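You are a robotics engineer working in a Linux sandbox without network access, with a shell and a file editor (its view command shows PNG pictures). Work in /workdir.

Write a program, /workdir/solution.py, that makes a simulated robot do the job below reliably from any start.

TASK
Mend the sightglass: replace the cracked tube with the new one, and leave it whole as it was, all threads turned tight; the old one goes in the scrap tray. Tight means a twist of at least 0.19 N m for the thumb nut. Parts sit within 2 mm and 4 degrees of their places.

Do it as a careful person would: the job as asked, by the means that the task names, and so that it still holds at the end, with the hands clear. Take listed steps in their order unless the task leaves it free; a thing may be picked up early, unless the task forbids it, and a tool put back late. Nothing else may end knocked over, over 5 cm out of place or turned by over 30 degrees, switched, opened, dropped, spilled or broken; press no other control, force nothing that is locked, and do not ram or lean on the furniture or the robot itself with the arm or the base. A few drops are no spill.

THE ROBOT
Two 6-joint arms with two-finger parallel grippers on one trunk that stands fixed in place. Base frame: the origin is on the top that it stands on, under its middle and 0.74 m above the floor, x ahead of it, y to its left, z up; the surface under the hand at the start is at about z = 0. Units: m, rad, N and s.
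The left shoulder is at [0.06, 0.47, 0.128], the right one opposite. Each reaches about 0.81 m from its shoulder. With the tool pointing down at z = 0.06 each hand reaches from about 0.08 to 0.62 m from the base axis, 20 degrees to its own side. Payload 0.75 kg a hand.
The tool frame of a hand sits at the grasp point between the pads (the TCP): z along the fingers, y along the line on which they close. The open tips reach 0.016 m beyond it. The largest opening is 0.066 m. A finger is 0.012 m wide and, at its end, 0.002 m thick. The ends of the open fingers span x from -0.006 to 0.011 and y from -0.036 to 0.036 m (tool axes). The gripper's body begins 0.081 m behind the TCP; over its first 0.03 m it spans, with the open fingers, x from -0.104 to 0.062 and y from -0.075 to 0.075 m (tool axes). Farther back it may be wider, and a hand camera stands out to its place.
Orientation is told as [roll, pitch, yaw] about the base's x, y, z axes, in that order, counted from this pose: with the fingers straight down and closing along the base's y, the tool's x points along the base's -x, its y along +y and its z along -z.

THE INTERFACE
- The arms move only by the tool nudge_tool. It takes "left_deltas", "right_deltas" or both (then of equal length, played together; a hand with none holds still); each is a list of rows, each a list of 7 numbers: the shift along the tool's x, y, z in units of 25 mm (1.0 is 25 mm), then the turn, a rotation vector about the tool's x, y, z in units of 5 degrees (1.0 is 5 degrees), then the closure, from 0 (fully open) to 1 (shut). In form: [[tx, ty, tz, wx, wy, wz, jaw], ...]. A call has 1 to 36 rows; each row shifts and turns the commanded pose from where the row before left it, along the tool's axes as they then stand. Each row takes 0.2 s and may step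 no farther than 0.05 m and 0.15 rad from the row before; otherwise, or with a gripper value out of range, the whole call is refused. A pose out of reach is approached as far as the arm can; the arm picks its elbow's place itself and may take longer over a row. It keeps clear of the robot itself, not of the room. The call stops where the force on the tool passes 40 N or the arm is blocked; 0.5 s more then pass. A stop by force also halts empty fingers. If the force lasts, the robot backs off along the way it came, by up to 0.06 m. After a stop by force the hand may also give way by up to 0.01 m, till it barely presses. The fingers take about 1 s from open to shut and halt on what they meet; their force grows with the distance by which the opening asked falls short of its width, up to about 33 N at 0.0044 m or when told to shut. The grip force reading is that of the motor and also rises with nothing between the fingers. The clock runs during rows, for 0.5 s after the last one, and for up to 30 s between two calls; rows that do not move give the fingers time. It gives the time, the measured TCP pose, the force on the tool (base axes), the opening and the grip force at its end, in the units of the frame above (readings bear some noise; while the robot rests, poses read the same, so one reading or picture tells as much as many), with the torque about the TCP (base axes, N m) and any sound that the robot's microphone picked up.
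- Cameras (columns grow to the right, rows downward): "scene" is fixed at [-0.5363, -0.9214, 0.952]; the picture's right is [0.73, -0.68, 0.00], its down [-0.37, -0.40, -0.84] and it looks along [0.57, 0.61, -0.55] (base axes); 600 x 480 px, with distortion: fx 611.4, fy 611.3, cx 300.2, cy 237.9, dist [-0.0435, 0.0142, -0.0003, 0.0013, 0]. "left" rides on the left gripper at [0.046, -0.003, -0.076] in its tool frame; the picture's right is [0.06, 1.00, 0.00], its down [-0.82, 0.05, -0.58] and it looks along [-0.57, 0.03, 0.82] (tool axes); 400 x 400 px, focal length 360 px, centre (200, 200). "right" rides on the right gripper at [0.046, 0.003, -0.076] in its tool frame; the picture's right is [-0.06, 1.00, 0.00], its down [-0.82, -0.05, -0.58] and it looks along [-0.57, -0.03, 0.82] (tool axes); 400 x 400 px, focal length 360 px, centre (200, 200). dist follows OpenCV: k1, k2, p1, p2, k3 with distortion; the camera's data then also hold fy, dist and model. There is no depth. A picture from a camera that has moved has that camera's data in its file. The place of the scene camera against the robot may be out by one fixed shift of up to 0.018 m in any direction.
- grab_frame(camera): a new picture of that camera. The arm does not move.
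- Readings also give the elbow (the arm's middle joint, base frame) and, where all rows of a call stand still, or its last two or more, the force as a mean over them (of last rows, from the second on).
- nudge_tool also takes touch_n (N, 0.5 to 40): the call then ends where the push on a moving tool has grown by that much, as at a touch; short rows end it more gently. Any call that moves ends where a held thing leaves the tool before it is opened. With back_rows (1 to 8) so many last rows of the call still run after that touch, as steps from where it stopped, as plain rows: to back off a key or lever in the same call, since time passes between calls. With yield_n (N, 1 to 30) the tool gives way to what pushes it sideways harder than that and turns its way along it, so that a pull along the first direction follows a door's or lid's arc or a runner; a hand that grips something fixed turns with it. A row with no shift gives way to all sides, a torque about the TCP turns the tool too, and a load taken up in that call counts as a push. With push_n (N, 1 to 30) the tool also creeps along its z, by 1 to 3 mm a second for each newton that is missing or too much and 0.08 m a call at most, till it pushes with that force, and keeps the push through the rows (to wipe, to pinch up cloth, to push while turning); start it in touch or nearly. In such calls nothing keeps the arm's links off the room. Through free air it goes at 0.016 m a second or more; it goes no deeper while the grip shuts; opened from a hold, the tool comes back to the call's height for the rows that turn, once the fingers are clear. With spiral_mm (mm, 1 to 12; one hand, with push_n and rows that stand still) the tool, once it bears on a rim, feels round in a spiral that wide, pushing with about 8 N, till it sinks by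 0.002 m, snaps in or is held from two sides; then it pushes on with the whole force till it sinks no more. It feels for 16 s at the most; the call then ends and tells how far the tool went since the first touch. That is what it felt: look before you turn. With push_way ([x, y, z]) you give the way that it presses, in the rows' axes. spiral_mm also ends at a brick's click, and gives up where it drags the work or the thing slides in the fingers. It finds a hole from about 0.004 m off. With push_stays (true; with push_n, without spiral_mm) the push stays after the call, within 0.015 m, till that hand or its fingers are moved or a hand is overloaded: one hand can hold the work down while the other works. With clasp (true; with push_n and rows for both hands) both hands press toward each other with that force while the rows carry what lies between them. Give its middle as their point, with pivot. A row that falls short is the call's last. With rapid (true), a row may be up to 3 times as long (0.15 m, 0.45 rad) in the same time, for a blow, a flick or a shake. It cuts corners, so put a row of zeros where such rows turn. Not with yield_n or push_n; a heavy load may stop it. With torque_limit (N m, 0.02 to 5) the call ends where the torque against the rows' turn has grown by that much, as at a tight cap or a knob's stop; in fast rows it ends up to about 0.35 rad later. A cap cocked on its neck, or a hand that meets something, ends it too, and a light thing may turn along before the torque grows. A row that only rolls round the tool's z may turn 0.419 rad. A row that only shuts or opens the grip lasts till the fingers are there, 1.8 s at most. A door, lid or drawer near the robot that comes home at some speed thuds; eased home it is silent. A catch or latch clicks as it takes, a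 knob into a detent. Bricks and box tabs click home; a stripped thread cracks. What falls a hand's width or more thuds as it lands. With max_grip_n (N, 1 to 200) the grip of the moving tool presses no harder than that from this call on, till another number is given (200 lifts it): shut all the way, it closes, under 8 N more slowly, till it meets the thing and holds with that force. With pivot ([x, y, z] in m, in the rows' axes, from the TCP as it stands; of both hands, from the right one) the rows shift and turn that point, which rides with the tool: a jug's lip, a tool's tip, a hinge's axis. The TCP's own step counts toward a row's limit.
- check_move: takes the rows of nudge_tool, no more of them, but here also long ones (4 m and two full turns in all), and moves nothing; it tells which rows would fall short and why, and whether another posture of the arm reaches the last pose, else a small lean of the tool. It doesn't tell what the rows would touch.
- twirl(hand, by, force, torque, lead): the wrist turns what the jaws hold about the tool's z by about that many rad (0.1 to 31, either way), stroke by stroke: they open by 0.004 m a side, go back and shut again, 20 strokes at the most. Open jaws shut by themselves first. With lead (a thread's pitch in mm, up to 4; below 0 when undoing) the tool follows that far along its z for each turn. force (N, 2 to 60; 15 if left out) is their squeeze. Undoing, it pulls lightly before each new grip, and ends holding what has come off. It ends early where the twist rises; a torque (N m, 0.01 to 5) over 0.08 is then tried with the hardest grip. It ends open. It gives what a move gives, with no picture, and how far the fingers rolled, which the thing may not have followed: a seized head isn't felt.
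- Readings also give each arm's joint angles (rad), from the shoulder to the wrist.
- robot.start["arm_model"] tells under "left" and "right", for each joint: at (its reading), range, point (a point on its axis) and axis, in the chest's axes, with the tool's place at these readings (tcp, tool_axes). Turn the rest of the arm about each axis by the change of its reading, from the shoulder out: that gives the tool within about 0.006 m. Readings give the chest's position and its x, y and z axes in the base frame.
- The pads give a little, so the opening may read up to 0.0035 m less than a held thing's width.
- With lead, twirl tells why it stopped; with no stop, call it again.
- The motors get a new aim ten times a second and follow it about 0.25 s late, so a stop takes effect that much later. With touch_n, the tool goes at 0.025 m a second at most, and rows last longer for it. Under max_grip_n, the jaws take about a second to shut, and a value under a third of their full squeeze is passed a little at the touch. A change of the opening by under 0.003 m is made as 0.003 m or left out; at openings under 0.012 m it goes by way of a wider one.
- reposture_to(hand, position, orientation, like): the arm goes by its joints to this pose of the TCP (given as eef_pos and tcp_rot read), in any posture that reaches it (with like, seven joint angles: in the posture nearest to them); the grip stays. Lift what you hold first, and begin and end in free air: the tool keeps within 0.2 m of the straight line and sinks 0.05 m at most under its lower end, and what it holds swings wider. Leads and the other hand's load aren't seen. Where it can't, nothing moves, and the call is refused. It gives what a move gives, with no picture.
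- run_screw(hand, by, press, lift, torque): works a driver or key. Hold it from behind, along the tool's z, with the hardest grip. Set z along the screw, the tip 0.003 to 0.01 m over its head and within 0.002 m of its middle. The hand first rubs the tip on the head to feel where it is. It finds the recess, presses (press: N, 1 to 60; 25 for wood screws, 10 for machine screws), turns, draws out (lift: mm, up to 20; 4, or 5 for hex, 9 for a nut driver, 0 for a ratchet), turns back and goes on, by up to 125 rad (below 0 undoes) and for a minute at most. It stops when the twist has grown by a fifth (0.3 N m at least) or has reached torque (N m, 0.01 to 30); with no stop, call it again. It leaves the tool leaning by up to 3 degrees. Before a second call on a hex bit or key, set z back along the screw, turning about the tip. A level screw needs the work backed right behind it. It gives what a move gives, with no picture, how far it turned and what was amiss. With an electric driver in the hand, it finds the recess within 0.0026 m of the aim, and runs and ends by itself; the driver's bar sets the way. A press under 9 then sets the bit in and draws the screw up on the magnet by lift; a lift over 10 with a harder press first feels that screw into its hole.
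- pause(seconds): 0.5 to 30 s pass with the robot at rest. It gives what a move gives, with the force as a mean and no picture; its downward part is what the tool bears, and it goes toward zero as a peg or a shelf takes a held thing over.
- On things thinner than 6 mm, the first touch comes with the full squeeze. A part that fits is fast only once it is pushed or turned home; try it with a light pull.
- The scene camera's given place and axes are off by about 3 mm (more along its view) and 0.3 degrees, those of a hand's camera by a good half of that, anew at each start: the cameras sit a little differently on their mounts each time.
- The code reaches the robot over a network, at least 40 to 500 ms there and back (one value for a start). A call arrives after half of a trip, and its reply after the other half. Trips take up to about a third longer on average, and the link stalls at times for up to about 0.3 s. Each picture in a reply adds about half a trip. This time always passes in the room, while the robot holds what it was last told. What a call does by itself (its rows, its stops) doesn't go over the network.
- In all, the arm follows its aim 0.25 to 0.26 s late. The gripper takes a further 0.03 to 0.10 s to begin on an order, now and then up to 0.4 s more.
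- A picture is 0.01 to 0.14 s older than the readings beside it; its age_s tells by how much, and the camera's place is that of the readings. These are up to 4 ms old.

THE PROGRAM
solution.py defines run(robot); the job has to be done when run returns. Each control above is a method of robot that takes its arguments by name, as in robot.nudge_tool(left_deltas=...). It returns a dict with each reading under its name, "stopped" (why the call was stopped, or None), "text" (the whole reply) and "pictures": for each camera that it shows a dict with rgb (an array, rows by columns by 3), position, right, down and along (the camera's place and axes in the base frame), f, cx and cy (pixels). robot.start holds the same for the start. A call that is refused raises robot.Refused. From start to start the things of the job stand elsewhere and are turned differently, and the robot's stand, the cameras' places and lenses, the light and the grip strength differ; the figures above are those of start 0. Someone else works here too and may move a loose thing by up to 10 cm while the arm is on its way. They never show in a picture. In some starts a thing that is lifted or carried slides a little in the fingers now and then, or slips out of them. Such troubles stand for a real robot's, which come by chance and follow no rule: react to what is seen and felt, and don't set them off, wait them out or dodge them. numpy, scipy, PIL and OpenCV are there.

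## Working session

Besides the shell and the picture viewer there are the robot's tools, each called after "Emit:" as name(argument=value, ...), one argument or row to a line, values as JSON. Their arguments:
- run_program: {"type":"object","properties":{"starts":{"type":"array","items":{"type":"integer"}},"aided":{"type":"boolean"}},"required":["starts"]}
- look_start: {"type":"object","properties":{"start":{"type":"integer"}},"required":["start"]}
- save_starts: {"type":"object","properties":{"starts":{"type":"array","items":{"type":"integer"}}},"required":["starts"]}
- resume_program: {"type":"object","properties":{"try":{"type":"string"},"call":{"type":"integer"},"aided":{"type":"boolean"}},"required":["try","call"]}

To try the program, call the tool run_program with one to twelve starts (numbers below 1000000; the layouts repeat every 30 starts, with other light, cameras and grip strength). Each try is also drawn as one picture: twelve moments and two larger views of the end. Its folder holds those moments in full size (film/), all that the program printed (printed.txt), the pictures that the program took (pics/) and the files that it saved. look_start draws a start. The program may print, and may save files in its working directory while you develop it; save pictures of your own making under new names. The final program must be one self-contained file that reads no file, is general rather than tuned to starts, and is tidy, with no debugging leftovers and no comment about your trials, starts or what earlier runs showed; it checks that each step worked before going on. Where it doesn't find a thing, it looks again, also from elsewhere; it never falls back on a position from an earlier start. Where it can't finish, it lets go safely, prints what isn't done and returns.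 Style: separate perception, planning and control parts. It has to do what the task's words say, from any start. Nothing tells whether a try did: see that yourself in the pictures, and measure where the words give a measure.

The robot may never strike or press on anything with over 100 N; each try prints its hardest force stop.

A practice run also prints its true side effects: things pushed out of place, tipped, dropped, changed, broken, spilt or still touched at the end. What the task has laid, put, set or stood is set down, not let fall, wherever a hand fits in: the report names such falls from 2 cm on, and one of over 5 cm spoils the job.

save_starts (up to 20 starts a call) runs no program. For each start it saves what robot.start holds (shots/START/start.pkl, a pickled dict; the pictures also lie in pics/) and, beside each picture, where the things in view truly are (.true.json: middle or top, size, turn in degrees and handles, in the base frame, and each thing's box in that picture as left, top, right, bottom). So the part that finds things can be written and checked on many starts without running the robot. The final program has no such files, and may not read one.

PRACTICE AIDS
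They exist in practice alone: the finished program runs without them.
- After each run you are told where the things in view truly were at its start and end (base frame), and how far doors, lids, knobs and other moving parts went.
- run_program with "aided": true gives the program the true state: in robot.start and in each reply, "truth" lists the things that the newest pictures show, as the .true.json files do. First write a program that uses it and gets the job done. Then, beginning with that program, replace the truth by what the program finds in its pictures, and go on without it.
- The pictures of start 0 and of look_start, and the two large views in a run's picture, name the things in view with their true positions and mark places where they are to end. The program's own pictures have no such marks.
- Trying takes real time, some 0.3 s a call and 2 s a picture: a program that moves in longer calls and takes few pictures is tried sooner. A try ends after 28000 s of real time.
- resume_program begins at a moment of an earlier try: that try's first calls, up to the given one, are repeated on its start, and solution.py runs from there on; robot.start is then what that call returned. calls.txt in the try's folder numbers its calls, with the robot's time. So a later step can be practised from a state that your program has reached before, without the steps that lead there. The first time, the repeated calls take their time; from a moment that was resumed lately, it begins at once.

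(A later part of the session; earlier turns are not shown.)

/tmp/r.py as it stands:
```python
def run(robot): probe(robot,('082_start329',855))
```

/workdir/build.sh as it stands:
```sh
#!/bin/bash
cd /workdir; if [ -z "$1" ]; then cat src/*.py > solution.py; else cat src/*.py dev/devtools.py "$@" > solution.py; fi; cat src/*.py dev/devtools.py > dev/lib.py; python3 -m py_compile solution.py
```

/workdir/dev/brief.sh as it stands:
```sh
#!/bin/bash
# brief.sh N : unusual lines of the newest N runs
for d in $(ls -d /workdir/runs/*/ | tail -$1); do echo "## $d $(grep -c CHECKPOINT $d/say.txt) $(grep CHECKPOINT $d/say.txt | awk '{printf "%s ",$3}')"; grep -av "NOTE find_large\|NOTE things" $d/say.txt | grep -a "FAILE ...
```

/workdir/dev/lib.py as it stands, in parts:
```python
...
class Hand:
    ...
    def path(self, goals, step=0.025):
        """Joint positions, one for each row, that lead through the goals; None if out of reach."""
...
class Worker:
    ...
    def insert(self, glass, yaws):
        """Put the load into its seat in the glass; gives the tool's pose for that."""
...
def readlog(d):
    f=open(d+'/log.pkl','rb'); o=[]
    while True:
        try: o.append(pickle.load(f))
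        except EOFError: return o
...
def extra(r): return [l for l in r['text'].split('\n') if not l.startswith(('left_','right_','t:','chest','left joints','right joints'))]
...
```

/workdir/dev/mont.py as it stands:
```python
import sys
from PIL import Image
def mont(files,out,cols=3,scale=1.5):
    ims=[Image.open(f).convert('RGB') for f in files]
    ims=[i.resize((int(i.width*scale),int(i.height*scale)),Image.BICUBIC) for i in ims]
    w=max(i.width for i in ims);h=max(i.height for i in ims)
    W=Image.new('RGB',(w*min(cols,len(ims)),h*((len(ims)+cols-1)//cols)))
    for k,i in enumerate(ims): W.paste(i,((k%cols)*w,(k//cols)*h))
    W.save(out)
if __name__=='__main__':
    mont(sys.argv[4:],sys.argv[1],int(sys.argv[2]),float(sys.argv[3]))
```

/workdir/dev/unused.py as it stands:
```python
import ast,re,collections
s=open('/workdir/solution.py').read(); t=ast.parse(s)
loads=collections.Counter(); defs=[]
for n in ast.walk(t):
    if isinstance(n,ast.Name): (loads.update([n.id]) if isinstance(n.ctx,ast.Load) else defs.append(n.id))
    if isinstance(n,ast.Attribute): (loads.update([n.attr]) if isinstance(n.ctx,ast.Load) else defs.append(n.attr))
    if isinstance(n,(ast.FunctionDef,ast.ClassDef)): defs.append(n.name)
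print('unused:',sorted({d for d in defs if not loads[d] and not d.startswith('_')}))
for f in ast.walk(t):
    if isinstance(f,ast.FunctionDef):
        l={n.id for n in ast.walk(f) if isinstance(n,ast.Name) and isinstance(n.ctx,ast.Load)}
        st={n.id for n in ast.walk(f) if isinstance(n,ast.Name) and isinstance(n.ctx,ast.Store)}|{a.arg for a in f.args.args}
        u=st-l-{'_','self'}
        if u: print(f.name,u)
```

```bash
cd /workdir && ./build.sh && awk 'length>100 {print FILENAME": "FNR}' src/*.py; python3 dev/unused.py; grep -n "#" solution.py | grep -v "# ----" | cut -c1-130; cat src/30_perception.py
```

```text
unused: []
16:# Geometry
205:# The parts. Each has its origin in the middle of its foot.
283:# How a part lies that has toppled: its top toward x, and the place to grip it over the origin.
288:# The outline of one finger as its camera sees it, in tool axes, from its gripping face.
416:# Perception: fitting shapes to the edges in pictures
674:# Perception: searching pictures for things
896:# Planning: room for the hands, routes, grips and places to put things
902:# Grips for a part on its side: the hand's turn from the part's heading, and its lean.
1069:# Control: the arm's kinematics, its calibration and friction-aware motion
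1445:# Control: what a hand can do with the parts
1457:    # How deep a part sinks into its seat, how far above that the hand stops to look,
1458:    # the force that presses the part home, and how near home it then has to be.
1881:# The job
1887:    # Looks at the glass: turn of the hand, its height, and how far back it stands.


# --------------------------------------------------------------------------------------
# Perception: fitting shapes to the edges in pictures
# --------------------------------------------------------------------------------------

def camera_pose(picture):
    axes = np.array([picture["right"], picture["down"], picture["along"]]).T
    return pose(picture["position"], orthonormal(axes))


class View:
    """A picture with its camera's pose. With a spread, a fit may correct that pose."""

    def __init__(self, picture, T=None, spread=None):
        self.rgb = np.asarray(picture["rgb"])
        self.T = camera_pose(picture) if T is None else T
        self.spread = spread
        self.information = None
        self.focal = np.array([picture["f"], picture.get("fy", picture["f"])])
        self.centre = np.array([picture["cx"], picture["cy"]]) - 0.5
        if "dist" in picture:
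            K = np.eye(3)
            K[:2, :2], K[:2, 2] = np.diag(self.focal), self.centre
            self.rgb = cv2.undistort(self.rgb, K, np.asarray(picture["dist"], float))
        self.tone = cv2.GaussianBlur(16 * np.sqrt(self.rgb.astype(np.float32) + 4), (0, 0), 0.8)
        self.gx = cv2.Sobel(self.tone, cv2.CV_32F, 1, 0, scale=1 / 8)
        self.gy = cv2.Sobel(self.tone, cv2.CV_32F, 0, 1, scale=1 / 8)
        blueness = self.tone @ np.float32([-0.4, -0.6, 1.0])
        self.blue = blueness - cv2.GaussianBlur(blueness, (0, 0), 3.0)
        self.clear = np.zeros(self.rgb.shape[:2], np.uint8)
        self.clear[3:-3, 3:-3] = 1

    def local(self, points):
        return (np.asarray(points) - self.T[:3, 3]) @ self.T[:3, :3]

    def project(self, points):
        X = self.local(points)
        return X[..., :2] / np.maximum(X[..., 2:], 1e-3) * self.focal + self.centre

    def rays(self, pixels):
        flat = (np.asarray(pixels) - self.centre) / self.focal
        return np.concatenate([flat, np.ones_like(flat[..., :1])], -1) @ self.T[:3, :3].T

    def on_plane(self, pixels, z):
        ray = self.rays(pixels)
        return self.T[:3, 3] + ray * (z - self.T[2, 3]) / np.minimum(ray[..., 2:], -1e-3)

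    def index(self, points):
        """Row and column of each point; what is out of the picture falls on its border."""
        X = self.local(points)
        pixels = X[..., :2] / np.maximum(X[..., 2:], 1e-3) * self.focal + self.centre + 0.5
        pixels = np.clip(pixels * (X[..., 2:] > 0.02), 0, np.array(self.clear.shape[::-1]) - 1)
        return pixels[..., 1].astype(int), pixels[..., 0].astype(int)

    def shows(self, points):
        """Which points fall on the part of the picture that the fingers leave free."""
        return self.clear[self.index(points)] > 0

    def shade(self, points):
        return np.median(self.rgb[self.index(points)].mean(-1))

    def mask_fingers(self, tool, opening):
        height = self.clear.shape[0]
        covered = np.zeros_like(self.clear)
        for side, outline in zip((-1, 1), finger_outlines(opening)):
            u = self.project(apply(tool, outline))
            outer, lower = u[0] + 3 * (u[0] - u[1]), u[4] + 2 * (u[4] - u[3])
            corner = (outer[0] + side * height, 3 * height)
            cv2.fillPoly(covered, [np.round([outer, *u, lower, corner]).astype(np.int32)], 1)
        self.clear[cv2.dilate(covered, np.ones((7, 7), np.uint8)) > 0] = 0

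    def mask(self, body):
        outline = cv2.convexHull(self.project(apply(body.T, body.shape.hull())).astype(np.int32))
        cv2.fillConvexPoly(self.clear, outline, 0)
        cv2.polylines(self.clear, [outline], True, 0, 7)

    def edge_candidates(self, pixels, normals, contrast, reach):
        """Offsets and strengths of the edges that cross each normal within reach pixels."""
        t = np.arange(-reach, reach + 0.01, 0.5)
        tangents = np.c_[-normals[:, 1], normals[:, 0]]
        across = along = blue = 0
        for k in (-1.5, 0, 1.5):
            at = pixels[:, None] + normals[:, None] * t[:, None] + k * tangents[:, None]
            at = at.astype(np.float32)
            gx, gy, line = (cv2.remap(g, at[..., 0], at[..., 1], cv2.INTER_LINEAR) / 3
                            for g in (self.gx, self.gy, self.blue))
            blue = blue + line
            across = across + gx * normals[:, None, :1] + gy * normals[:, None, 1:]
            along = along + gx * tangents[:, None, :1] + gy * tangents[:, None, 1:]
        strength = np.sqrt((across ** 2).mean(2))
        fitting = np.sqrt((along ** 2).mean(2)) < 0.5 * strength + 0.3
        fitting &= across.mean(2) * contrast[:, None] >= 0
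        printed = contrast == BLUE_LINE
        strength[printed], fitting[printed] = blue[printed], True
        a, b, c = strength[:, :-2], strength[:, 1:-1], strength[:, 2:]
        peak = (b > a) & (b >= c) & (b > 0.5) & fitting[:, 1:-1]
        offset = t[1:-1] + 0.25 * (a - c) / np.minimum(a - 2 * b + c, -1e-6)
        return np.where(peak, offset, 0), np.where(peak, b ** 2 / (b ** 2 + 4), 0)


class Outline:
    """The edge points of one body that a view should show."""

    def __init__(self, view, body, others=(), spacing=5.0, clipped=True):
        eye = view.T[:3, 3]
        distance = np.linalg.norm(body.T[:3, 3] - eye)
        step = np.clip(spacing * distance / view.focal[0], 0.8 * MM, 8 * MM)
        own, tangents, outward, contrast = body.shape.edges(apply(inverse(body.T), eye), step)
        points = apply(body.T, own)
        keep = view.shows(points) | (not clipped)
        for other in {body, *others}:
            back = inverse(other.T)
            keep &= ~other.shape.hides(apply(back, points), apply(back, eye))
        self.view, self.body = view, body
        self.own, self.contrast, points = own[keep], contrast[keep], points[keep]
        self.pixels = view.project(points)
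        t, o = (view.project(points + 1e-4 * v[keep] @ body.T[:3, :3].T) - self.pixels
                for v in (tangents, outward))
        normals = np.c_[t[:, 1], -t[:, 0]] / (np.linalg.norm(t, axis=1)[:, None] + 1e-12)
        self.normals = normals * np.where((normals * o).sum(1) < 0, -1, 1)[:, None]
        self.offsets = self.strengths = None

    def search(self, reach):
        self.offsets, self.strengths = self.view.edge_candidates(
            self.pixels, self.normals, self.contrast, reach)

    def match(self, sigma):
        """Each point's distance to its edge, the trust in that, and its pixels per metre."""
        view, points = self.view, apply(self.body.T, self.own)
        moved = ((view.project(points) - self.pixels) * self.normals).sum(1)
        miss = self.offsets - moved[:, None]
        weight = self.strengths * np.exp(-0.5 * (miss / sigma) ** 2)
        if sigma < 2.5:
            weight = weight * (weight == weight.max(1, keepdims=True))
        total = weight.sum(1)
        X, n = view.local(points), self.normals * view.focal
        depth = np.maximum(X[:, 2:], 1e-3)
        slope = np.c_[n, -(n * X[:, :2] / depth).sum(1)] / depth @ view.T[:3, :3].T
        return (weight * miss).sum(1) / (total + 1e-9), total / (total + 0.15), slope, points


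def fit(views, bodies, blur=4.0, anchors=None, screens=()):
    """Move all views and bodies that have a spread until the edges agree.

    blur is how many pixels the first guess may be off by; anchors are the poses that the
    spreads refer to, where these differ from the first guess; screens only hide edges.
    """
    free = [item for item in [*views, *bodies] if item.spread is not None]
    anchors = {**{item: item.T for item in free}, **(anchors or {})}
    columns = {item: slice(6 * k, 6 * k + 6) for k, item in enumerate(free)}
    prior = np.concatenate([np.zeros(0)] + [item.spread ** -2.0 for item in free])
    stages = [s for s in (12.0, 8.0, 5.0, 3.0, 2.0, 1.4) if s <= blur] + [1.0, 1.0]
    for sigma in stages:
        outlines = [Outline(view, body, [*bodies, *screens]) for view in views for body in bodies]
        outlines = [outline for outline in outlines if len(outline.own)]
        for outline in outlines:
            outline.search(int(3 * sigma) + 2)
        for _ in range(4):
            H, g = np.zeros((len(prior), len(prior))), np.zeros(len(prior))
            trusts = {body: [np.zeros(0)] for body in bodies}
            for outline in outlines:
                miss, trust, slope, points = outline.match(sigma)
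                trusts[outline.body].append(trust)
                J = np.zeros((len(miss), len(prior)))
                for item, sign in ((outline.view, -1), (outline.body, 1)):
                    if item in columns:
                        lever = np.cross(points - item.T[:3, 3], slope)
                        J[:, columns[item]] = sign * np.c_[slope, lever]
                weight = trust / (4 * sigma ** 2)
                H += J.T @ (J * weight[:, None])
                g += J.T @ (weight * miss)
            if not free:
                break
            strayed = np.concatenate([gap(anchors[item], item.T) for item in free])
            step = np.linalg.solve(H + np.diag(prior), g - prior * strayed)
            for item in free:
                item.T = displaced(item.T, step[columns[item]])
                item.information = H[columns[item], columns[item]]
    for body in bodies:
        trust = np.concatenate(trusts[body])
        body.points, body.support = len(trust), trust.sum() / max(len(trust), 1)


def support(bodies):
    return sum(b.support * b.points for b in bodies) / max(1, sum(b.points for b in bodies))


class EdgeMap:
    """Edge strength of a view by direction, blurred, for scoring many guesses quickly."""

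    BINS = 24

    def __init__(self, view, blur=1.5):
        power = (view.gx ** 2 + view.gy ** 2).mean(2)
        angle = np.arctan2(view.gy.mean(2), view.gx.mean(2))

        def soften(power, share=1.0):
            m = (power / (power + 9) * share * view.clear).astype(np.float32)
            m = cv2.GaussianBlur(cv2.dilate(m, None), (0, 0), blur)
            return m - cv2.GaussianBlur(m, (0, 0), 8 * blur)

        maps = [soften(power, np.maximum(0, np.cos(angle - TURN * k / self.BINS)) ** 8)
                for k in range(self.BINS)]
        either = np.maximum(maps, np.roll(maps, self.BINS // 2, 0))
        self.maps = np.concatenate([maps, either, [soften(view.blue.clip(0) ** 2)]])

    def layers(self, normals, contrast, roll=0.0):
        angle = np.arctan2(normals[:, 1], normals[:, 0]) + roll + np.pi * (contrast < 0)
        layer = np.round(angle / TURN * self.BINS).astype(int) % self.BINS
        return np.where(contrast == BLUE_LINE, 2 * self.BINS, layer + self.BINS * (contrast == 0))

    def best_shift(self, pixels, layers, reach):
        """The shift of all pixels, up to reach, that puts most of them on their edges."""
        height, width = self.maps.shape[1:]
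        total = np.zeros((2 * reach + 1, 2 * reach + 1), np.float32)
        for (x, y), layer in zip(np.round(pixels).astype(int) - reach, layers):
            x0, y0 = max(x, 0), max(y, 0)
            x1, y1 = min(x + 2 * reach + 1, width), min(y + 2 * reach + 1, height)
            if x1 > x0 and y1 > y0:
                total[y0 - y:y1 - y, x0 - x:x1 - x] += self.maps[layer, y0:y1, x0:x1]
        row, column = np.unravel_index(total.argmax(), total.shape)
        return total[row, column] / max(len(pixels), 1), np.array([column, row]) - reach


def align_roughly(view, bodies, item, reach, scales=(1.0,), rolls=(0.0,)):
    """Slide the bodies' outline over the picture and move item, a view or body, to match."""
    shown = bodies if item is view else [item]
    outlines = [Outline(view, body, bodies, spacing=8.0) for body in shown]
    pixels, normals, contrast = (np.concatenate([getattr(o, name) for o in outlines])
                                 for name in ("pixels", "normals", "contrast"))
    if len(pixels) < 10:
        return
    edges, middle, found = EdgeMap(view), pixels.mean(0), []
    for scale in scales:
        for roll in rolls:
            warped = (pixels - middle) @ (scale * rot((0, 0, roll))[:2, :2]).T + middle
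            score, shift = edges.best_shift(warped, edges.layers(normals, contrast, roll), reach)
            found.append((score, warped + shift))
    target = max(found, key=lambda f: f[0])[1]
    anchor = item.T

    def misses(step):
        item.T = displaced(anchor, step * item.spread)
        seen = np.concatenate([view.project(apply(o.body.T, o.own)) for o in outlines])
        return np.r_[(seen - target).ravel() / np.sqrt(len(target)), step]

    misses(least_squares(misses, np.zeros(6))[0])


def least_squares(misses, x, rounds=5):
    """Gauss-Newton on parameters of about unit size; gives the solution and its covariance."""
    for _ in range(rounds):
        r = misses(x)
        J = np.array([misses(x + 1e-3 * e) - r for e in np.eye(len(x))]).T / 1e-3
        covariance = np.linalg.inv(J.T @ J)
        x = x - covariance @ J.T @ r
    return x, covariance
```

```bash
cd /workdir && echo 'def run(robot): drive(robot)' > /tmp/r.py; ./build.sh dev/trace.py /tmp/r.py
```

```text
(no output)
```

Emit:
run_program(
  starts=[339,340,341,342,343,344,345,346,347,348,349,350],
  aided=true,
)

```text
start 339: the program ran to its end; ended at 1374 s after 838 calls; force stops 0; side effects: none; picture: runs/086_start339/film.png
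truly, at the start (base frame, m): rubber seal middle [0.17, 0.11, 0.063], turned -90.0 degrees; new tube middle [0.264, 0.258, 0.038], turned 98.0 degrees; top flange middle [0.17, 0.11, 0.152], turned -90.0 degrees; thumb nut middle [0.214, 0.11, 0.164], turned -90.0 degrees; thumb nut middle [0.148, 0.148, 0.164], turned -90.0 degrees; thumb nut middle [0.148, 0.072, 0.164], turned -90.0 degrees; cracked tube middle [0.17, 0.11, 0.099], turned -90.0 degrees; scrap tray top [0.294, -0.101, 0.004], turned -118.0 degrees; leaflet middle [0.437, 0.353, 0.133], turned -95.0 degrees
truly, at the end (base frame, m): rubber seal middle [0.17, 0.111, 0.063], turned -87.0 degrees; new tube middle [0.17, 0.11, 0.099], turned 38.0 degrees; rubber seal middle [0.17, 0.111, 0.134], turned -117.0 degrees; top flange middle [0.17, 0.11, 0.152], turned -90.0 degrees; thumb nut middle [0.214, 0.11, 0.164], turned -69.0 degrees; thumb nut middle [0.148, 0.148, 0.164], turned -17.0 degrees; thumb nut middle [0.148, 0.072, 0.164], turned -59.0 degrees; cracked tube middle [0.297, -0.097, 0.042], turned -105.0 degrees; scrap tray top [0.294, -0.101, 0.004], turned -118.0 degrees; leaflet middle [0.437, 0.353, 0.133], turned -95.0 degrees

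start 340: the program ran to its end; ended at 1409 s after 901 calls; force stops 0; side effects: none; picture: runs/086_start340/film.png
truly, at the start (base frame, m): rubber seal middle [0.17, 0.06, 0.063], turned -90.0 degrees; new tube middle [0.166, 0.231, 0.038], turned 153.0 degrees; top flange middle [0.17, 0.06, 0.152], turned -90.0 degrees; thumb nut middle [0.214, 0.06, 0.164], turned -90.0 degrees; thumb nut middle [0.148, 0.098, 0.164], turned -90.0 degrees; thumb nut middle [0.148, 0.022, 0.164], turned -90.0 degrees; cracked tube middle [0.17, 0.06, 0.099], turned -90.0 degrees; scrap tray top [0.083, -0.248, 0.004], turned -77.0 degrees; leaflet middle [0.398, 0.253, 0.133], turned -95.0 degrees; scrap tray middle [0.083, -0.248, 0.02], turned -77.0 degrees
truly, at the end (base frame, m): rubber seal middle [0.171, 0.061, 0.063], turned -91.0 degrees; new tube middle [0.171, 0.062, 0.099], turned 167.0 degrees; rubber seal middle [0.171, 0.062, 0.134], turned -88.0 degrees; top flange middle [0.171, 0.06, 0.152], turned -90.0 degrees; thumb nut middle [0.214, 0.06, 0.164], turned -58.0 degrees; thumb nut middle [0.148, 0.098, 0.164], turned -43.0 degrees; thumb nut middle [0.148, 0.022, 0.164], turned -29.0 degrees; cracked tube middle [0.082, -0.244, 0.042], turned -119.0 degrees; scrap tray top [0.083, -0.248, 0.004], turned -77.0 degrees; leaflet middle [0.398, 0.253, 0.133], turned -95.0 degrees; scrap tray middle [0.083, -0.248, 0.02], turned -77.0 degrees

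start 341: the program ran to its end; ended at 1340 s after 820 calls; force stops 0; side effects: none; picture: runs/086_start341/film.png
truly, at the start (base frame, m): rubber seal middle [0.17, 0.11, 0.063], turned -90.0 degrees; new tube middle [0.122, 0.29, 0.038], turned 110.0 degrees; top flange middle [0.17, 0.11, 0.152], turned -90.0 degrees; thumb nut middle [0.214, 0.11, 0.164], turned -90.0 degrees; thumb nut middle [0.148, 0.148, 0.164], turned -90.0 degrees; thumb nut middle [0.148, 0.072, 0.164], turned -90.0 degrees; cracked tube middle [0.17, 0.11, 0.099], turned -90.0 degrees; scrap tray top [0.247, -0.11, 0.004], turned -72.0 degrees; leaflet middle [0.494, 0.353, 0.133], turned -96.0 degrees
truly, at the end (base frame, m): rubber seal middle [0.171, 0.11, 0.063], turned -93.0 degrees; new tube middle [0.171, 0.11, 0.099], turned 111.0 degrees; rubber seal middle [0.17, 0.11, 0.134], turned -106.0 degrees; top flange middle [0.17, 0.11, 0.152], turned -90.0 degrees; thumb nut middle [0.214, 0.11, 0.164], turned -65.0 degrees; thumb nut middle [0.148, 0.148, 0.164], turned -27.0 degrees; thumb nut middle [0.148, 0.072, 0.164], turned -36.0 degrees; cracked tube middle [0.248, -0.11, 0.042], turned -121.0 degrees; scrap tray top [0.247, -0.11, 0.004], turned -72.0 degrees; leaflet middle [0.494, 0.353, 0.133], turned -96.0 degrees

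start 342: the program ran to its end; ended at 1293 s after 806 calls; force stops 0; side effects: none; picture: runs/086_start342/film.png
truly, at the start (base frame, m): new tube middle [0.177, 0.243, 0.038], turned 141.0 degrees; top flange middle [0.17, 0.11, 0.152], turned -90.0 degrees; thumb nut middle [0.214, 0.11, 0.164], turned -90.0 degrees; thumb nut middle [0.148, 0.148, 0.164], turned -90.0 degrees; thumb nut middle [0.148, 0.072, 0.164], turned -90.0 degrees; cracked tube middle [0.17, 0.11, 0.099], turned -90.0 degrees; scrap tray top [0.325, -0.191, 0.004], turned -52.0 degrees; leaflet middle [0.402, 0.268, 0.133], turned -82.0 degrees; scrap tray middle [0.325, -0.191, 0.02], turned -52.0 degrees
truly, at the end (base frame, m): rubber seal middle [0.171, 0.11, 0.064], turned -90.0 degrees; new tube middle [0.171, 0.11, 0.099], turned 81.0 degrees; top flange middle [0.17, 0.109, 0.153], turned -90.0 degrees; thumb nut middle [0.214, 0.11, 0.164], turned 144.0 degrees; thumb nut middle [0.148, 0.148, 0.164], turned 133.0 degrees; thumb nut middle [0.148, 0.072, 0.164], turned -135.0 degrees; cracked tube middle [0.326, -0.193, 0.042], turned -106.0 degrees; scrap tray top [0.325, -0.191, 0.004], turned -52.0 degrees; leaflet middle [0.402, 0.268, 0.133], turned -82.0 degrees; scrap tray middle [0.325, -0.191, 0.02], turned -52.0 degrees

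start 343: the program ran to its end; ended at 913 s after 520 calls; force stops 0; side effects: none; picture: runs/086_start343/film.png
truly, at the start (base frame, m): new tube middle [0.054, 0.109, 0.038], turned 137.0 degrees; top flange middle [0.17, 0.11, 0.152], turned -90.0 degrees; thumb nut middle [0.214, 0.11, 0.164], turned -90.0 degrees; thumb nut middle [0.148, 0.148, 0.164], turned -90.0 degrees; thumb nut middle [0.148, 0.072, 0.164], turned -90.0 degrees; cracked tube middle [0.17, 0.11, 0.099], turned -90.0 degrees; scrap tray top [0.212, -0.172, 0.004], turned -71.0 degrees; leaflet middle [0.374, 0.402, 0.133], turned -96.0 degrees; scrap tray middle [0.212, -0.172, 0.02], turned -71.0 degrees
truly, at the end (base frame, m): rubber seal middle [0.169, 0.109, 0.064], turned -90.0 degrees; new tube middle [0.17, 0.109, 0.099], turned -145.0 degrees; rubber seal middle [0.086, 0.149, 0.006], turned -134.0 degrees; top flange middle [0.005, 0.229, 0.017], turned -75.0 degrees; thumb nut middle [-0.116, 0.207, 0.018], turned -47.0 degrees; thumb nut middle [0.338, 0.059, 0.018], turned -75.0 degrees; thumb nut middle [0.116, 0.248, 0.018], turned -49.0 degrees; cracked tube middle [0.187, -0.05, 0.038], turned -91.0 degrees; scrap tray top [0.212, -0.172, 0.004], turned -71.0 degrees; can bell middle [-0.1, 0.09, 0.015], turned -77.0 degrees; scrap tray middle [0.212, -0.172, 0.02], turned -71.0 degrees; leaflet middle [0.374, 0.402, 0.133], turned -96.0 degrees

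start 344: the program ran to its end; ended at 1381 s after 829 calls; force stops 0; side effects: none; picture: runs/086_start344/film.png
truly, at the start (base frame, m): rubber seal middle [0.17, 0.11, 0.063], turned -90.0 degrees; new tube middle [0.132, 0.231, 0.038], turned -91.0 degrees; top flange middle [0.17, 0.11, 0.152], turned -90.0 degrees; thumb nut middle [0.214, 0.11, 0.164], turned -90.0 degrees; thumb nut middle [0.148, 0.148, 0.164], turned -90.0 degrees; thumb nut middle [0.148, 0.072, 0.164], turned -90.0 degrees; cracked tube middle [0.17, 0.11, 0.099], turned -90.0 degrees; scrap tray top [0.3, -0.199, 0.004], turned -69.0 degrees; leaflet middle [0.435, 0.189, 0.133], turned -83.0 degrees; scrap tray middle [0.3, -0.199, 0.02], turned -69.0 degrees
truly, at the end (base frame, m): rubber seal middle [0.17, 0.11, 0.063], turned -90.0 degrees; new tube middle [0.17, 0.11, 0.099], turned -105.0 degrees; rubber seal middle [0.17, 0.11, 0.134], turned -123.0 degrees; top flange middle [0.17, 0.109, 0.152], turned -90.0 degrees; thumb nut middle [0.214, 0.11, 0.164], turned -58.0 degrees; thumb nut middle [0.148, 0.148, 0.164], turned -87.0 degrees; thumb nut middle [0.148, 0.072, 0.164], turned -40.0 degrees; cracked tube middle [0.299, -0.2, 0.042], turned -106.0 degrees; leaflet middle [0.435, 0.189, 0.133], turned -83.0 degrees; scrap tray middle [0.3, -0.199, 0.02], turned -69.0 degrees

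start 345: the program ran to its end; ended at 1421 s after 885 calls; force stops 0; side effects: none; picture: runs/086_start345/film.png
truly, at the start (base frame, m): rubber seal middle [0.17, 0.11, 0.063], turned -90.0 degrees; new tube middle [0.248, 0.438, 0.038], turned 176.0 degrees; top flange middle [0.17, 0.11, 0.152], turned -90.0 degrees; thumb nut middle [0.214, 0.11, 0.164], turned -90.0 degrees; thumb nut middle [0.148, 0.148, 0.164], turned -90.0 degrees; thumb nut middle [0.148, 0.072, 0.164], turned -90.0 degrees; cracked tube middle [0.17, 0.11, 0.099], turned -90.0 degrees; scrap tray top [0.086, -0.194, 0.004], turned -64.0 degrees; leaflet middle [0.437, 0.276, 0.133], turned -108.0 degrees
truly, at the end (base frame, m): rubber seal middle [0.171, 0.109, 0.063], turned -90.0 degrees; new tube middle [0.171, 0.109, 0.099], turned 132.0 degrees; top flange middle [0.17, 0.109, 0.152], turned -90.0 degrees; thumb nut middle [0.214, 0.11, 0.164], turned -63.0 degrees; thumb nut middle [0.148, 0.148, 0.164], turned -27.0 degrees; thumb nut middle [0.148, 0.072, 0.164], turned -36.0 degrees; cracked tube middle [0.085, -0.193, 0.042], turned -112.0 degrees; scrap tray top [0.086, -0.194, 0.004], turned -64.0 degrees; leaflet middle [0.437, 0.276, 0.133], turned -108.0 degrees; scrap tray middle [0.086, -0.194, 0.02], turned -64.0 degrees

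start 346: the program ran to its end; ended at 1477 s after 897 calls; force stops 0; side effects: none; picture: runs/086_start346/film.png
truly, at the start (base frame, m): new tube middle [0.324, 0.223, 0.038], turned -162.0 degrees; top flange middle [0.17, 0.01, 0.152], turned -90.0 degrees; thumb nut middle [0.214, 0.01, 0.164], turned -90.0 degrees; thumb nut middle [0.148, 0.048, 0.164], turned -90.0 degrees; thumb nut middle [0.148, -0.028, 0.164], turned -90.0 degrees; cracked tube middle [0.17, 0.01, 0.099], turned -90.0 degrees; scrap tray top [0.135, -0.196, 0.004], turned -61.0 degrees; scrap tray middle [0.135, -0.196, 0.02], turned -61.0 degrees; leaflet middle [0.478, 0.268, 0.133], turned -88.0 degrees
truly, at the end (base frame, m): new tube middle [0.171, 0.011, 0.099], turned -162.0 degrees; rubber seal middle [0.171, 0.011, 0.134], turned -103.0 degrees; top flange middle [0.171, 0.01, 0.152], turned -90.0 degrees; thumb nut middle [0.214, 0.01, 0.164], turned -44.0 degrees; thumb nut middle [0.148, 0.048, 0.164], turned -24.0 degrees; thumb nut middle [0.148, -0.028, 0.164], turned -167.0 degrees; cracked tube middle [0.135, -0.198, 0.042], turned -90.0 degrees; scrap tray top [0.135, -0.196, 0.004], turned -61.0 degrees; leaflet middle [0.478, 0.268, 0.133], turned -88.0 degrees; scrap tray middle [0.135, -0.196, 0.02], turned -61.0 degrees

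start 347: the program ran to its end; ended at 1543 s after 848 calls; force stops 0; side effects: none; picture: runs/086_start347/film.png
truly, at the start (base frame, m): rubber seal middle [0.17, 0.11, 0.063], turned -90.0 degrees; new tube middle [0.189, 0.287, 0.038], turned -165.0 degrees; top flange middle [0.17, 0.11, 0.152], turned -90.0 degrees; thumb nut middle [0.214, 0.11, 0.164], turned -90.0 degrees; thumb nut middle [0.148, 0.148, 0.164], turned -90.0 degrees; thumb nut middle [0.148, 0.072, 0.164], turned -90.0 degrees; cracked tube middle [0.17, 0.11, 0.099], turned -90.0 degrees; scrap tray top [0.324, -0.083, 0.004], turned -74.0 degrees; leaflet middle [0.365, 0.287, 0.133], turned -84.0 degrees
truly, at the end (base frame, m): rubber seal middle [0.17, 0.11, 0.063], turned -90.0 degrees; new tube middle [0.171, 0.11, 0.099], turned 169.0 degrees; top flange middle [0.17, 0.109, 0.152], turned -90.0 degrees; thumb nut middle [0.214, 0.11, 0.164], turned -55.0 degrees; thumb nut middle [0.148, 0.148, 0.164], turned -92.0 degrees; thumb nut middle [0.148, 0.072, 0.164], turned -55.0 degrees; cracked tube middle [0.324, -0.083, 0.042], turned -120.0 degrees; scrap tray top [0.324, -0.083, 0.004], turned -74.0 degrees; leaflet middle [0.365, 0.287, 0.133], turned -84.0 degrees

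start 348: the program ran to its end; ended at 800 s after 497 calls; force stops 0; side effects: none; picture: runs/086_start348/film.png
truly, at the start (base frame, m): new tube middle [0.065, 0.303, 0.038], turned 127.0 degrees; top flange middle [0.12, 0.11, 0.152], turned -90.0 degrees; thumb nut middle [0.164, 0.11, 0.164], turned -90.0 degrees; thumb nut middle [0.098, 0.148, 0.164], turned -90.0 degrees; thumb nut middle [0.098, 0.072, 0.164], turned -90.0 degrees; cracked tube middle [0.12, 0.11, 0.099], turned -90.0 degrees; scrap tray top [0.261, -0.081, 0.004], turned -124.0 degrees; leaflet middle [0.375, 0.312, 0.133], turned -75.0 degrees
truly, at the end (base frame, m): rubber seal middle [0.12, 0.109, 0.064], turned -93.0 degrees; new tube middle [0.119, 0.109, 0.099], turned 99.0 degrees; top flange middle [-0.048, 0.221, 0.017], turned -106.0 degrees; thumb nut middle [0.184, 0.267, 0.018], turned 11.0 degrees; thumb nut middle [0.125, 0.258, 0.018], turned -60.0 degrees; thumb nut middle [0.225, 0.226, 0.018], turned 18.0 degrees; cracked tube middle [0.149, -0.043, 0.038], turned -93.0 degrees; scrap tray top [0.261, -0.081, 0.004], turned -124.0 degrees; leaflet middle [0.375, 0.312, 0.133], turned -75.0 degrees

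start 349: the program ran to its end; ended at 1382 s after 838 calls; force stops 0; side effects: none; picture: runs/086_start349/film.png
truly, at the start (base frame, m): new tube middle [0.18, 0.397, 0.038], turned 94.0 degrees; top flange middle [0.17, 0.11, 0.152], turned -90.0 degrees; thumb nut middle [0.214, 0.11, 0.164], turned -90.0 degrees; thumb nut middle [0.148, 0.148, 0.164], turned -90.0 degrees; thumb nut middle [0.148, 0.072, 0.164], turned -90.0 degrees; cracked tube middle [0.17, 0.11, 0.099], turned -90.0 degrees; scrap tray top [0.129, -0.194, 0.004], turned -79.0 degrees; leaflet middle [0.38, 0.432, 0.133], turned -79.0 degrees
truly, at the end (base frame, m): new tube middle [0.17, 0.11, 0.099], turned 4.0 degrees; rubber seal middle [0.17, 0.111, 0.134], turned -124.0 degrees; top flange middle [0.17, 0.11, 0.152], turned -90.0 degrees; thumb nut middle [0.214, 0.11, 0.164], turned -72.0 degrees; thumb nut middle [0.148, 0.148, 0.164], turned -25.0 degrees; thumb nut middle [0.148, 0.072, 0.164], turned -139.0 degrees; cracked tube middle [0.129, -0.19, 0.042], turned -105.0 degrees; leaflet middle [0.38, 0.432, 0.133], turned -79.0 degrees; scrap tray middle [0.129, -0.194, 0.02], turned -79.0 degrees

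start 350: the program ran to its end; ended at 1298 s after 738 calls; force stops 0; side effects: none; picture: runs/086_start350/film.png
truly, at the start (base frame, m): rubber seal middle [0.17, 0.11, 0.063], turned -90.0 degrees; new tube middle [0.194, 0.357, 0.038], turned 37.0 degrees; top flange middle [0.17, 0.11, 0.152], turned -90.0 degrees; thumb nut middle [0.214, 0.11, 0.164], turned -90.0 degrees; thumb nut middle [0.148, 0.148, 0.164], turned -90.0 degrees; thumb nut middle [0.148, 0.072, 0.164], turned -90.0 degrees; cracked tube middle [0.17, 0.11, 0.099], turned -90.0 degrees; scrap tray top [0.219, -0.233, 0.004], turned -76.0 degrees; leaflet middle [0.42, 0.268, 0.133], turned -80.0 degrees; scrap tray middle [0.219, -0.233, 0.02], turned -76.0 degrees
truly, at the end (base frame, m): rubber seal middle [0.17, 0.11, 0.063], turned -93.0 degrees; new tube middle [0.17, 0.109, 0.099], turned -8.0 degrees; rubber seal middle [0.17, 0.109, 0.134], turned -143.0 degrees; top flange middle [0.17, 0.109, 0.153], turned -90.0 degrees; thumb nut middle [0.214, 0.11, 0.164], turned 174.0 degrees; thumb nut middle [0.148, 0.148, 0.164], turned 145.0 degrees; thumb nut middle [0.148, 0.072, 0.164], turned 98.0 degrees; cracked tube middle [0.218, -0.235, 0.042], turned -123.0 degrees; scrap tray top [0.219, -0.233, 0.004], turned -76.0 degrees; leaflet middle [0.42, 0.268, 0.133], turned -80.0 degrees; scrap tray middle [0.219, -0.233, 0.02], turned -76.0 degrees
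```

```bash
cd /workdir; dev/brief.sh 12 130 3
```

```text
## /workdir/runs/086_start339/ 12 19 34 202 239 270 320 354 400 442 623 778 838 
## /workdir/runs/086_start340/ 12 19 34 219 255 292 352 388 424 465 653 841 901 
## /workdir/runs/086_start341/ 12 19 34 192 233 266 320 353 385 424 609 765 820 
## /workdir/runs/086_start342/ 12 19 34 193 227 259 318 353 388 433 599 746 806 
## /workdir/runs/086_start343/ 7 19 34 222 259 296 346 378 
[394] NOTE dropped upper seal [ 49.61 138.31 137.81] [([0.084, 0.16, 0.006], 0)]
[402] NOTE on glass False [ 49.61 138.31   0.  ] tilt 0.0
[406] NOTE seek upper seal [ 49.61 138.31   0.  ] [ 87.07 161.39   0.08]
## /workdir/runs/086_start344/ 12 19 34 193 237 268 323 358 396 440 599 766 829 
## /workdir/runs/086_start345/ 12 19 34 201 242 277 333 373 407 449 665 825 885 
[181]   hold thumb nut [ 0.76 -0.82  5.85  0.01  1.05  0.  ] NOTE slid
[311]   hold cracked tube [-4.83  1.01 -0.97 -0.82 -3.8   0.03] NOTE slid
[464] grasp ['thumb nut'] False t752 p [-12.09 171.02  91.96] yaw45  w36.0 Fz-6 Tz0.04 TRUE [-0.055, 0.237] foot 0.0 tilt 0
## /workdir/runs/086_start346/ 12 21 52 230 265 303 363 410 438 484 675 838 897 
[36] locate ['new tube'] False t73 p [111.11 318.45 220.67] yaw-60  w66.0 Fz-2 Tz-0.02 TRUE [0.324, 0.223] foot 0.0 tilt 0
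[40] locate ['new tube'] False t81 p [111.79 199.01 221.18] yaw-60  w66.0 Fz-1 Tz-0.03 TRUE [0.324, 0.223] foot 0.0 tilt 0
[44] locate ['new tube'] False t89 p [ 31.   324.93 221.77] yaw-90  w66.0 Fz3 Tz-0.01 TRUE [0.324, 0.223] foot 0.0 tilt 0
## /workdir/runs/086_start347/ 12 19 34 191 234 267 317 348 382 437 625 784 848 
[398]   hold top flange [ 0.41 -2.1  -2.63  3.22  0.28 -1.26] NOTE slid
## /workdir/runs/086_start348/ 7 19 34 190 229 263 316 350 
[368] NOTE near miss 5 at 50/79 ends 38 15 insert
[369] NOTE dropped upper seal [-102.5   275.    228.52] [([-0.089, -0.261, 0.025], 84)]
[377] NOTE on glass False [-102.5  275.     0. ] tilt 0.0
## /workdir/runs/086_start349/ 12 19 34 189 230 265 316 355 386 426 606 783 838 
[368] NOTE near miss 7 at 43/69 ends 46 16 insert
## /workdir/runs/086_start350/ 12 19 34 198 237 273 334 372 404 447 633 684 738 
```

```bash
cd /workdir && grep -av " fit " runs/086_start343/say.txt | sed -n '/CHECKPOINT 378/,$p' | cut -c1-190 | head -24; grep -a FAILED runs/086_start34[38]/say.txt | cut -c1-250;  python3 - <<'E'
import sys; sys.path.insert(0,'dev')
from lib import *
for run,a,b in (('086_start343',389,395),('086_start348',364,370)):
    L=readlog('runs/'+run)
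    for n in range(a,b):
        name,k,r=L[n]
        if name=='nudge_tool': print(n,len(k['left_deltas']),r['t'],r.get('left_eef_pos'),r['left_width'],r['left_grasp_force'],r['stopped'],extra(r))
E
```

```text
[378] CHECKPOINT 378 put_tube_in
[378] ===== put_seal_on
[382] locate ['upper seal'] True t694 p [-87.43 277.52 110.94] yaw-135  w65.6 Fz-0 Tz0.04 TRUE [-0.107, 0.297] foot 0.0 tilt 180
[389] descend  True t708 p [-89.71 281.43  21.67] yaw-135 miss [-0.43 -0.14 -0.01 -0.01  0.2  -0.17] w21.9 Fz-7 Tz0.02 
[390] grasp ['upper seal'] True t710 p [-89.92 281.45  22.07] yaw-135  w5.7 Fz0 Tz0.02 TRUE [-0.108, 0.297] foot 0.0 tilt 179
[394] NOTE dropped upper seal [ 49.61 138.31 137.81] [([0.084, 0.16, 0.006], 0)]
[402] NOTE on glass False [ 49.61 138.31   0.  ] tilt 0.0
[406] locate ['upper seal'] True t732 p [ 11.48 202.95 221.14] yaw-60  w65.9 Fz3 Tz0.03 TRUE [0.084, 0.16] foot 0.0 tilt 0
[406] NOTE seek upper seal [ 49.61 138.31   0.  ] [ 87.07 161.39   0.08]
[410] locate ['upper seal'] True t738 p [ 78.3  181.   112.43] yaw30  w65.9 Fz-2 Tz-0.05 TRUE [0.084, 0.16] foot 0.0 tilt 0
[420] descend  True t756 p [ 80.82 181.53  23.17] yaw30 miss [-0.68 -0.1   0.06  0.05 -0.11 -0.29] w22.4 Fz-2 Tz0.06 
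[423] grasp ['upper seal'] False t761 p [ 80.18 181.84  72.57] yaw30  w21.9 Fz-6 Tz0.01 TRUE [0.084, 0.158] foot 0.0 tilt 0
[427] locate ['upper seal'] True t764 p [ 80.36 180.92 109.43] yaw30  w65.6 Fz4 Tz0.01 TRUE [0.084, 0.158] foot 0.0 tilt 0
[434] descend  True t778 p [ 80.9  179.12  22.87] yaw30 miss [ 0.01  0.22  0.05  0.47 -0.02 -0.01] w22.4 Fz-1 Tz-0.03 
[437] grasp ['upper seal'] False t783 p [ 79.67 179.02  75.02] yaw30  w21.6 Fz-6 Tz-0.01 TRUE [0.084, 0.156] foot 0.0 tilt 0
[441] locate ['upper seal'] True t786 p [ 72.65 171.96 111.81] yaw60  w65.9 Fz4 Tz-0.08 TRUE [0.084, 0.156] foot 0.0 tilt 0
[451] descend  True t805 p [ 71.49 170.1   22.37] yaw60 miss [ 0.49 -0.29  0.47 -0.14 -0.2  -0.24] w22.4 Fz1 Tz-0.02 
[454] grasp ['upper seal'] False t810 p [ 69.98 170.93  73.71] yaw60  w21.9 Fz-6 Tz0.03 TRUE [0.084, 0.154] foot 0.0 tilt 0
[458] locate ['upper seal'] True t813 p [ 72.56 168.95 111.73] yaw60  w65.9 Fz4 Tz0.03 TRUE [0.084, 0.154] foot 0.0 tilt 0
[464] descend  True t825 p [ 71.7  168.98  21.68] yaw60 miss [-0.17  0.53 -0.94  0.08 -0.07 -0.24] w21.6 Fz1 Tz-0.02 
[467] grasp ['upper seal'] False t830 p [ 70.21 169.9   71.1 ] yaw60  w21.6 Fz-7 Tz0.03 TRUE [0.086, 0.151] foot 0.0 tilt 0
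[471] locate ['upper seal'] True t833 p [ 71.96 167.89 113.55] yaw60  w65.9 Fz4 Tz-0.05 TRUE [0.086, 0.151] foot 0.0 tilt 0
[476] descend  True t843 p [ 72.66 165.37  22.14] yaw60 miss [ 0.02  0.09 -0.64 -0.36 -0.   -0.24] w21.6 Fz4 Tz-0.08 
[479] grasp ['upper seal'] False t848 p [ 72.28 165.57  72.28] yaw60  w21.9 Fz-5 Tz-0.01 TRUE [0.086, 0.151] foot 0.0 tilt 0
runs/086_start343/say.txt:[520] FAILED Unfinished('the upper seal could not be taken') take_from_table:1655 < fetch:1992 < transfer:2006 < fit_in:2047 < put_seal_on:2075 < drive:2276
runs/086_start348/say.txt:[497] FAILED Unfinished('the upper seal is not to be found') seek:1593 < _seek:2310 < transfer:2015 < fit_in:2047 < put_seal_on:2075 < drive:2276
389 4 708.1 [-0.0842, 0.2831, 0.019] 0.0219 0.2 None []
390 2 709.7 [-0.0844, 0.2831, 0.0194] 0.0057 33.1 None []
391 3 711.1 [-0.0843, 0.2832, 0.0344] 0.0057 32.9 None []
394 29 716.6 [0.0748, 0.1478, 0.1577] 0.0 25.6 stopped in row 17 (left hand): the held thing left the tool; the commanded pose is now the measured one ['stopped in row 17 (left hand): the held thing left the tool; the commanded pose is now the measured one']
364 4 605.9 [-0.1315, 0.3059, 0.0224] 0.0224 0.1 None []
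365 2 607.0 [-0.1312, 0.3051, 0.0226] 0.0059 32.8 None []
366 3 608.2 [-0.1307, 0.3065, 0.0377] 0.0059 33.0 None []
369 36 612.6 [-0.1119, 0.25, 0.251] 0.0 23.5 stopped in row 14 (left hand): the held thing left the tool; the commanded pose is now the measured one ['heard: thud', 'stopped in row 14 (left hand): the held thing left the tool; the commanded pose is now the measured one']
```

```bash
cd /workdir && for d in runs/0[4-8]*_start*; do grep -aH "NOTE dropped" $d/say.txt 2>/dev/null; done | cut -c6-150 | awk -F'[/:]' '{print $1,$3}' | tail -22; ls runs/086_start343/fits | grep "^04[01]" | head -8 | tr '\n' ' '; python3 dev/mont.py /tmp/m.png 3 0.9 $(ls runs/086_start343/fits/0406* | head -1) $(ls runs/086_start343/fits/0410* | head -1) $(ls runs/086_start348/film/* | tail -1)
```

```text
054_start181 [454] NOTE dropped thumb nut [208.48 218.24 144.9 ] [([0.203, 0.227, 0.018], 0), ([-0.048, 0.209, 0.018], 0), ([-0.069, 0.28
059_start181 [72] NOTE dropped thumb nut [216.64 206.7  154.59] [([0.246, 0.149, 0.164], 0), ([0.198, 0.148, 0.164], 0), ([0.198, 0.072, 
060_start181 [229] NOTE dropped top flange [164.35 140.6  182.81] [([0.219, 0.114, 0.173], 0)]
061_start181 [258] NOTE dropped upper seal [244.24 144.41 180.65] [([0.22, 0.11, 0.063], 0), ([0.222, 0.116, 0.137], 157)]
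062_start181 [310] NOTE dropped cracked tube [217.05  88.5  180.81] [([0.276, 0.314, 0.038], 0), ([-0.02, 0.161, 0.022], 90)]
063_start181 [69] NOTE dropped thumb nut [214.46 205.95 149.59] [([0.243, 0.152, 0.164], 0), ([0.198, 0.148, 0.164], 0), ([0.198, 0.072, 
063_start181 [144] NOTE dropped thumb nut [ 61.77 154.08 105.89] [([0.161, 0.268, 0.018], 0), ([-0.024, 0.208, 0.018], 180), ([0.198, 0.0
064_start181 [225] NOTE dropped top flange [163.41 139.63 181.39] [([0.22, 0.109, 0.152], 0)]
064_start181 [289] NOTE dropped upper seal [245.91 143.73 182.09] [([0.22, 0.11, 0.063], 0), ([0.22, 0.111, 0.134], 180)]
065_start181 [226] NOTE dropped top flange [131.09 163.9  181.28] [([0.108, 0.116, 0.026], 152)]
066_start181 [256] NOTE dropped upper seal [261.07 169.6  173.44] [([0.22, 0.11, 0.064], 0), ([0.364, 0.243, 0.006], 0)]
067_start181 [310] NOTE dropped cracked tube [182.23 -17.4  150.98] [([0.276, 0.314, 0.038], 0), ([0.198, 0.013, 0.038], 0)]
067_start181 [341] NOTE dropped cracked tube [174.71  12.81 101.98] [([0.276, 0.314, 0.038], 0), ([0.158, -0.048, 0.022], 90)]
068_start181 [809] NOTE dropped cracked tube [241.88 -70.71  96.04] [([0.22, 0.109, 0.099], 0), ([0.129, -0.065, 0.022], 90)]
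069_start181 [812] NOTE dropped cracked tube [243.88 -71.69  95.78] [([0.22, 0.109, 0.099], 0), ([0.105, -0.063, 0.022], 90)]
070_start181 [314] NOTE dropped cracked tube [182.64 -18.25 149.86] [([0.276, 0.314, 0.038], 0), ([0.197, 0.012, 0.038], 0)]
071_start181 [315] NOTE dropped cracked tube [184.48 -19.07 149.83] [([0.276, 0.314, 0.038], 0), ([0.107, -0.015, 0.022], 90)]
072_start191 [239] NOTE dropped top flange [249.83 284.02  60.37] [([0.245, 0.269, 0.017], 0)]
079_start304 [233] NOTE dropped top flange [189.54 289.36  18.49] [([0.194, 0.288, 0.017], 0)]
081_start306 [218] NOTE dropped top flange [-30.66 249.12  39.06] [([-0.04, 0.251, 0.017], 0)]
086_start343 [394] NOTE dropped upper seal [ 49.61 138.31 137.81] [([0.084, 0.16, 0.006], 0)]
086_start348 [369] NOTE dropped upper seal [-102.5   275.    228.52] [([-0.089, -0.261, 0.025], 84)]
0402_073.jpg 0402_074.jpg 0402_075.jpg 0406_076.jpg 0406_077.jpg 0406_078.jpg 0410_079.jpg 0410_080.jpg 
```

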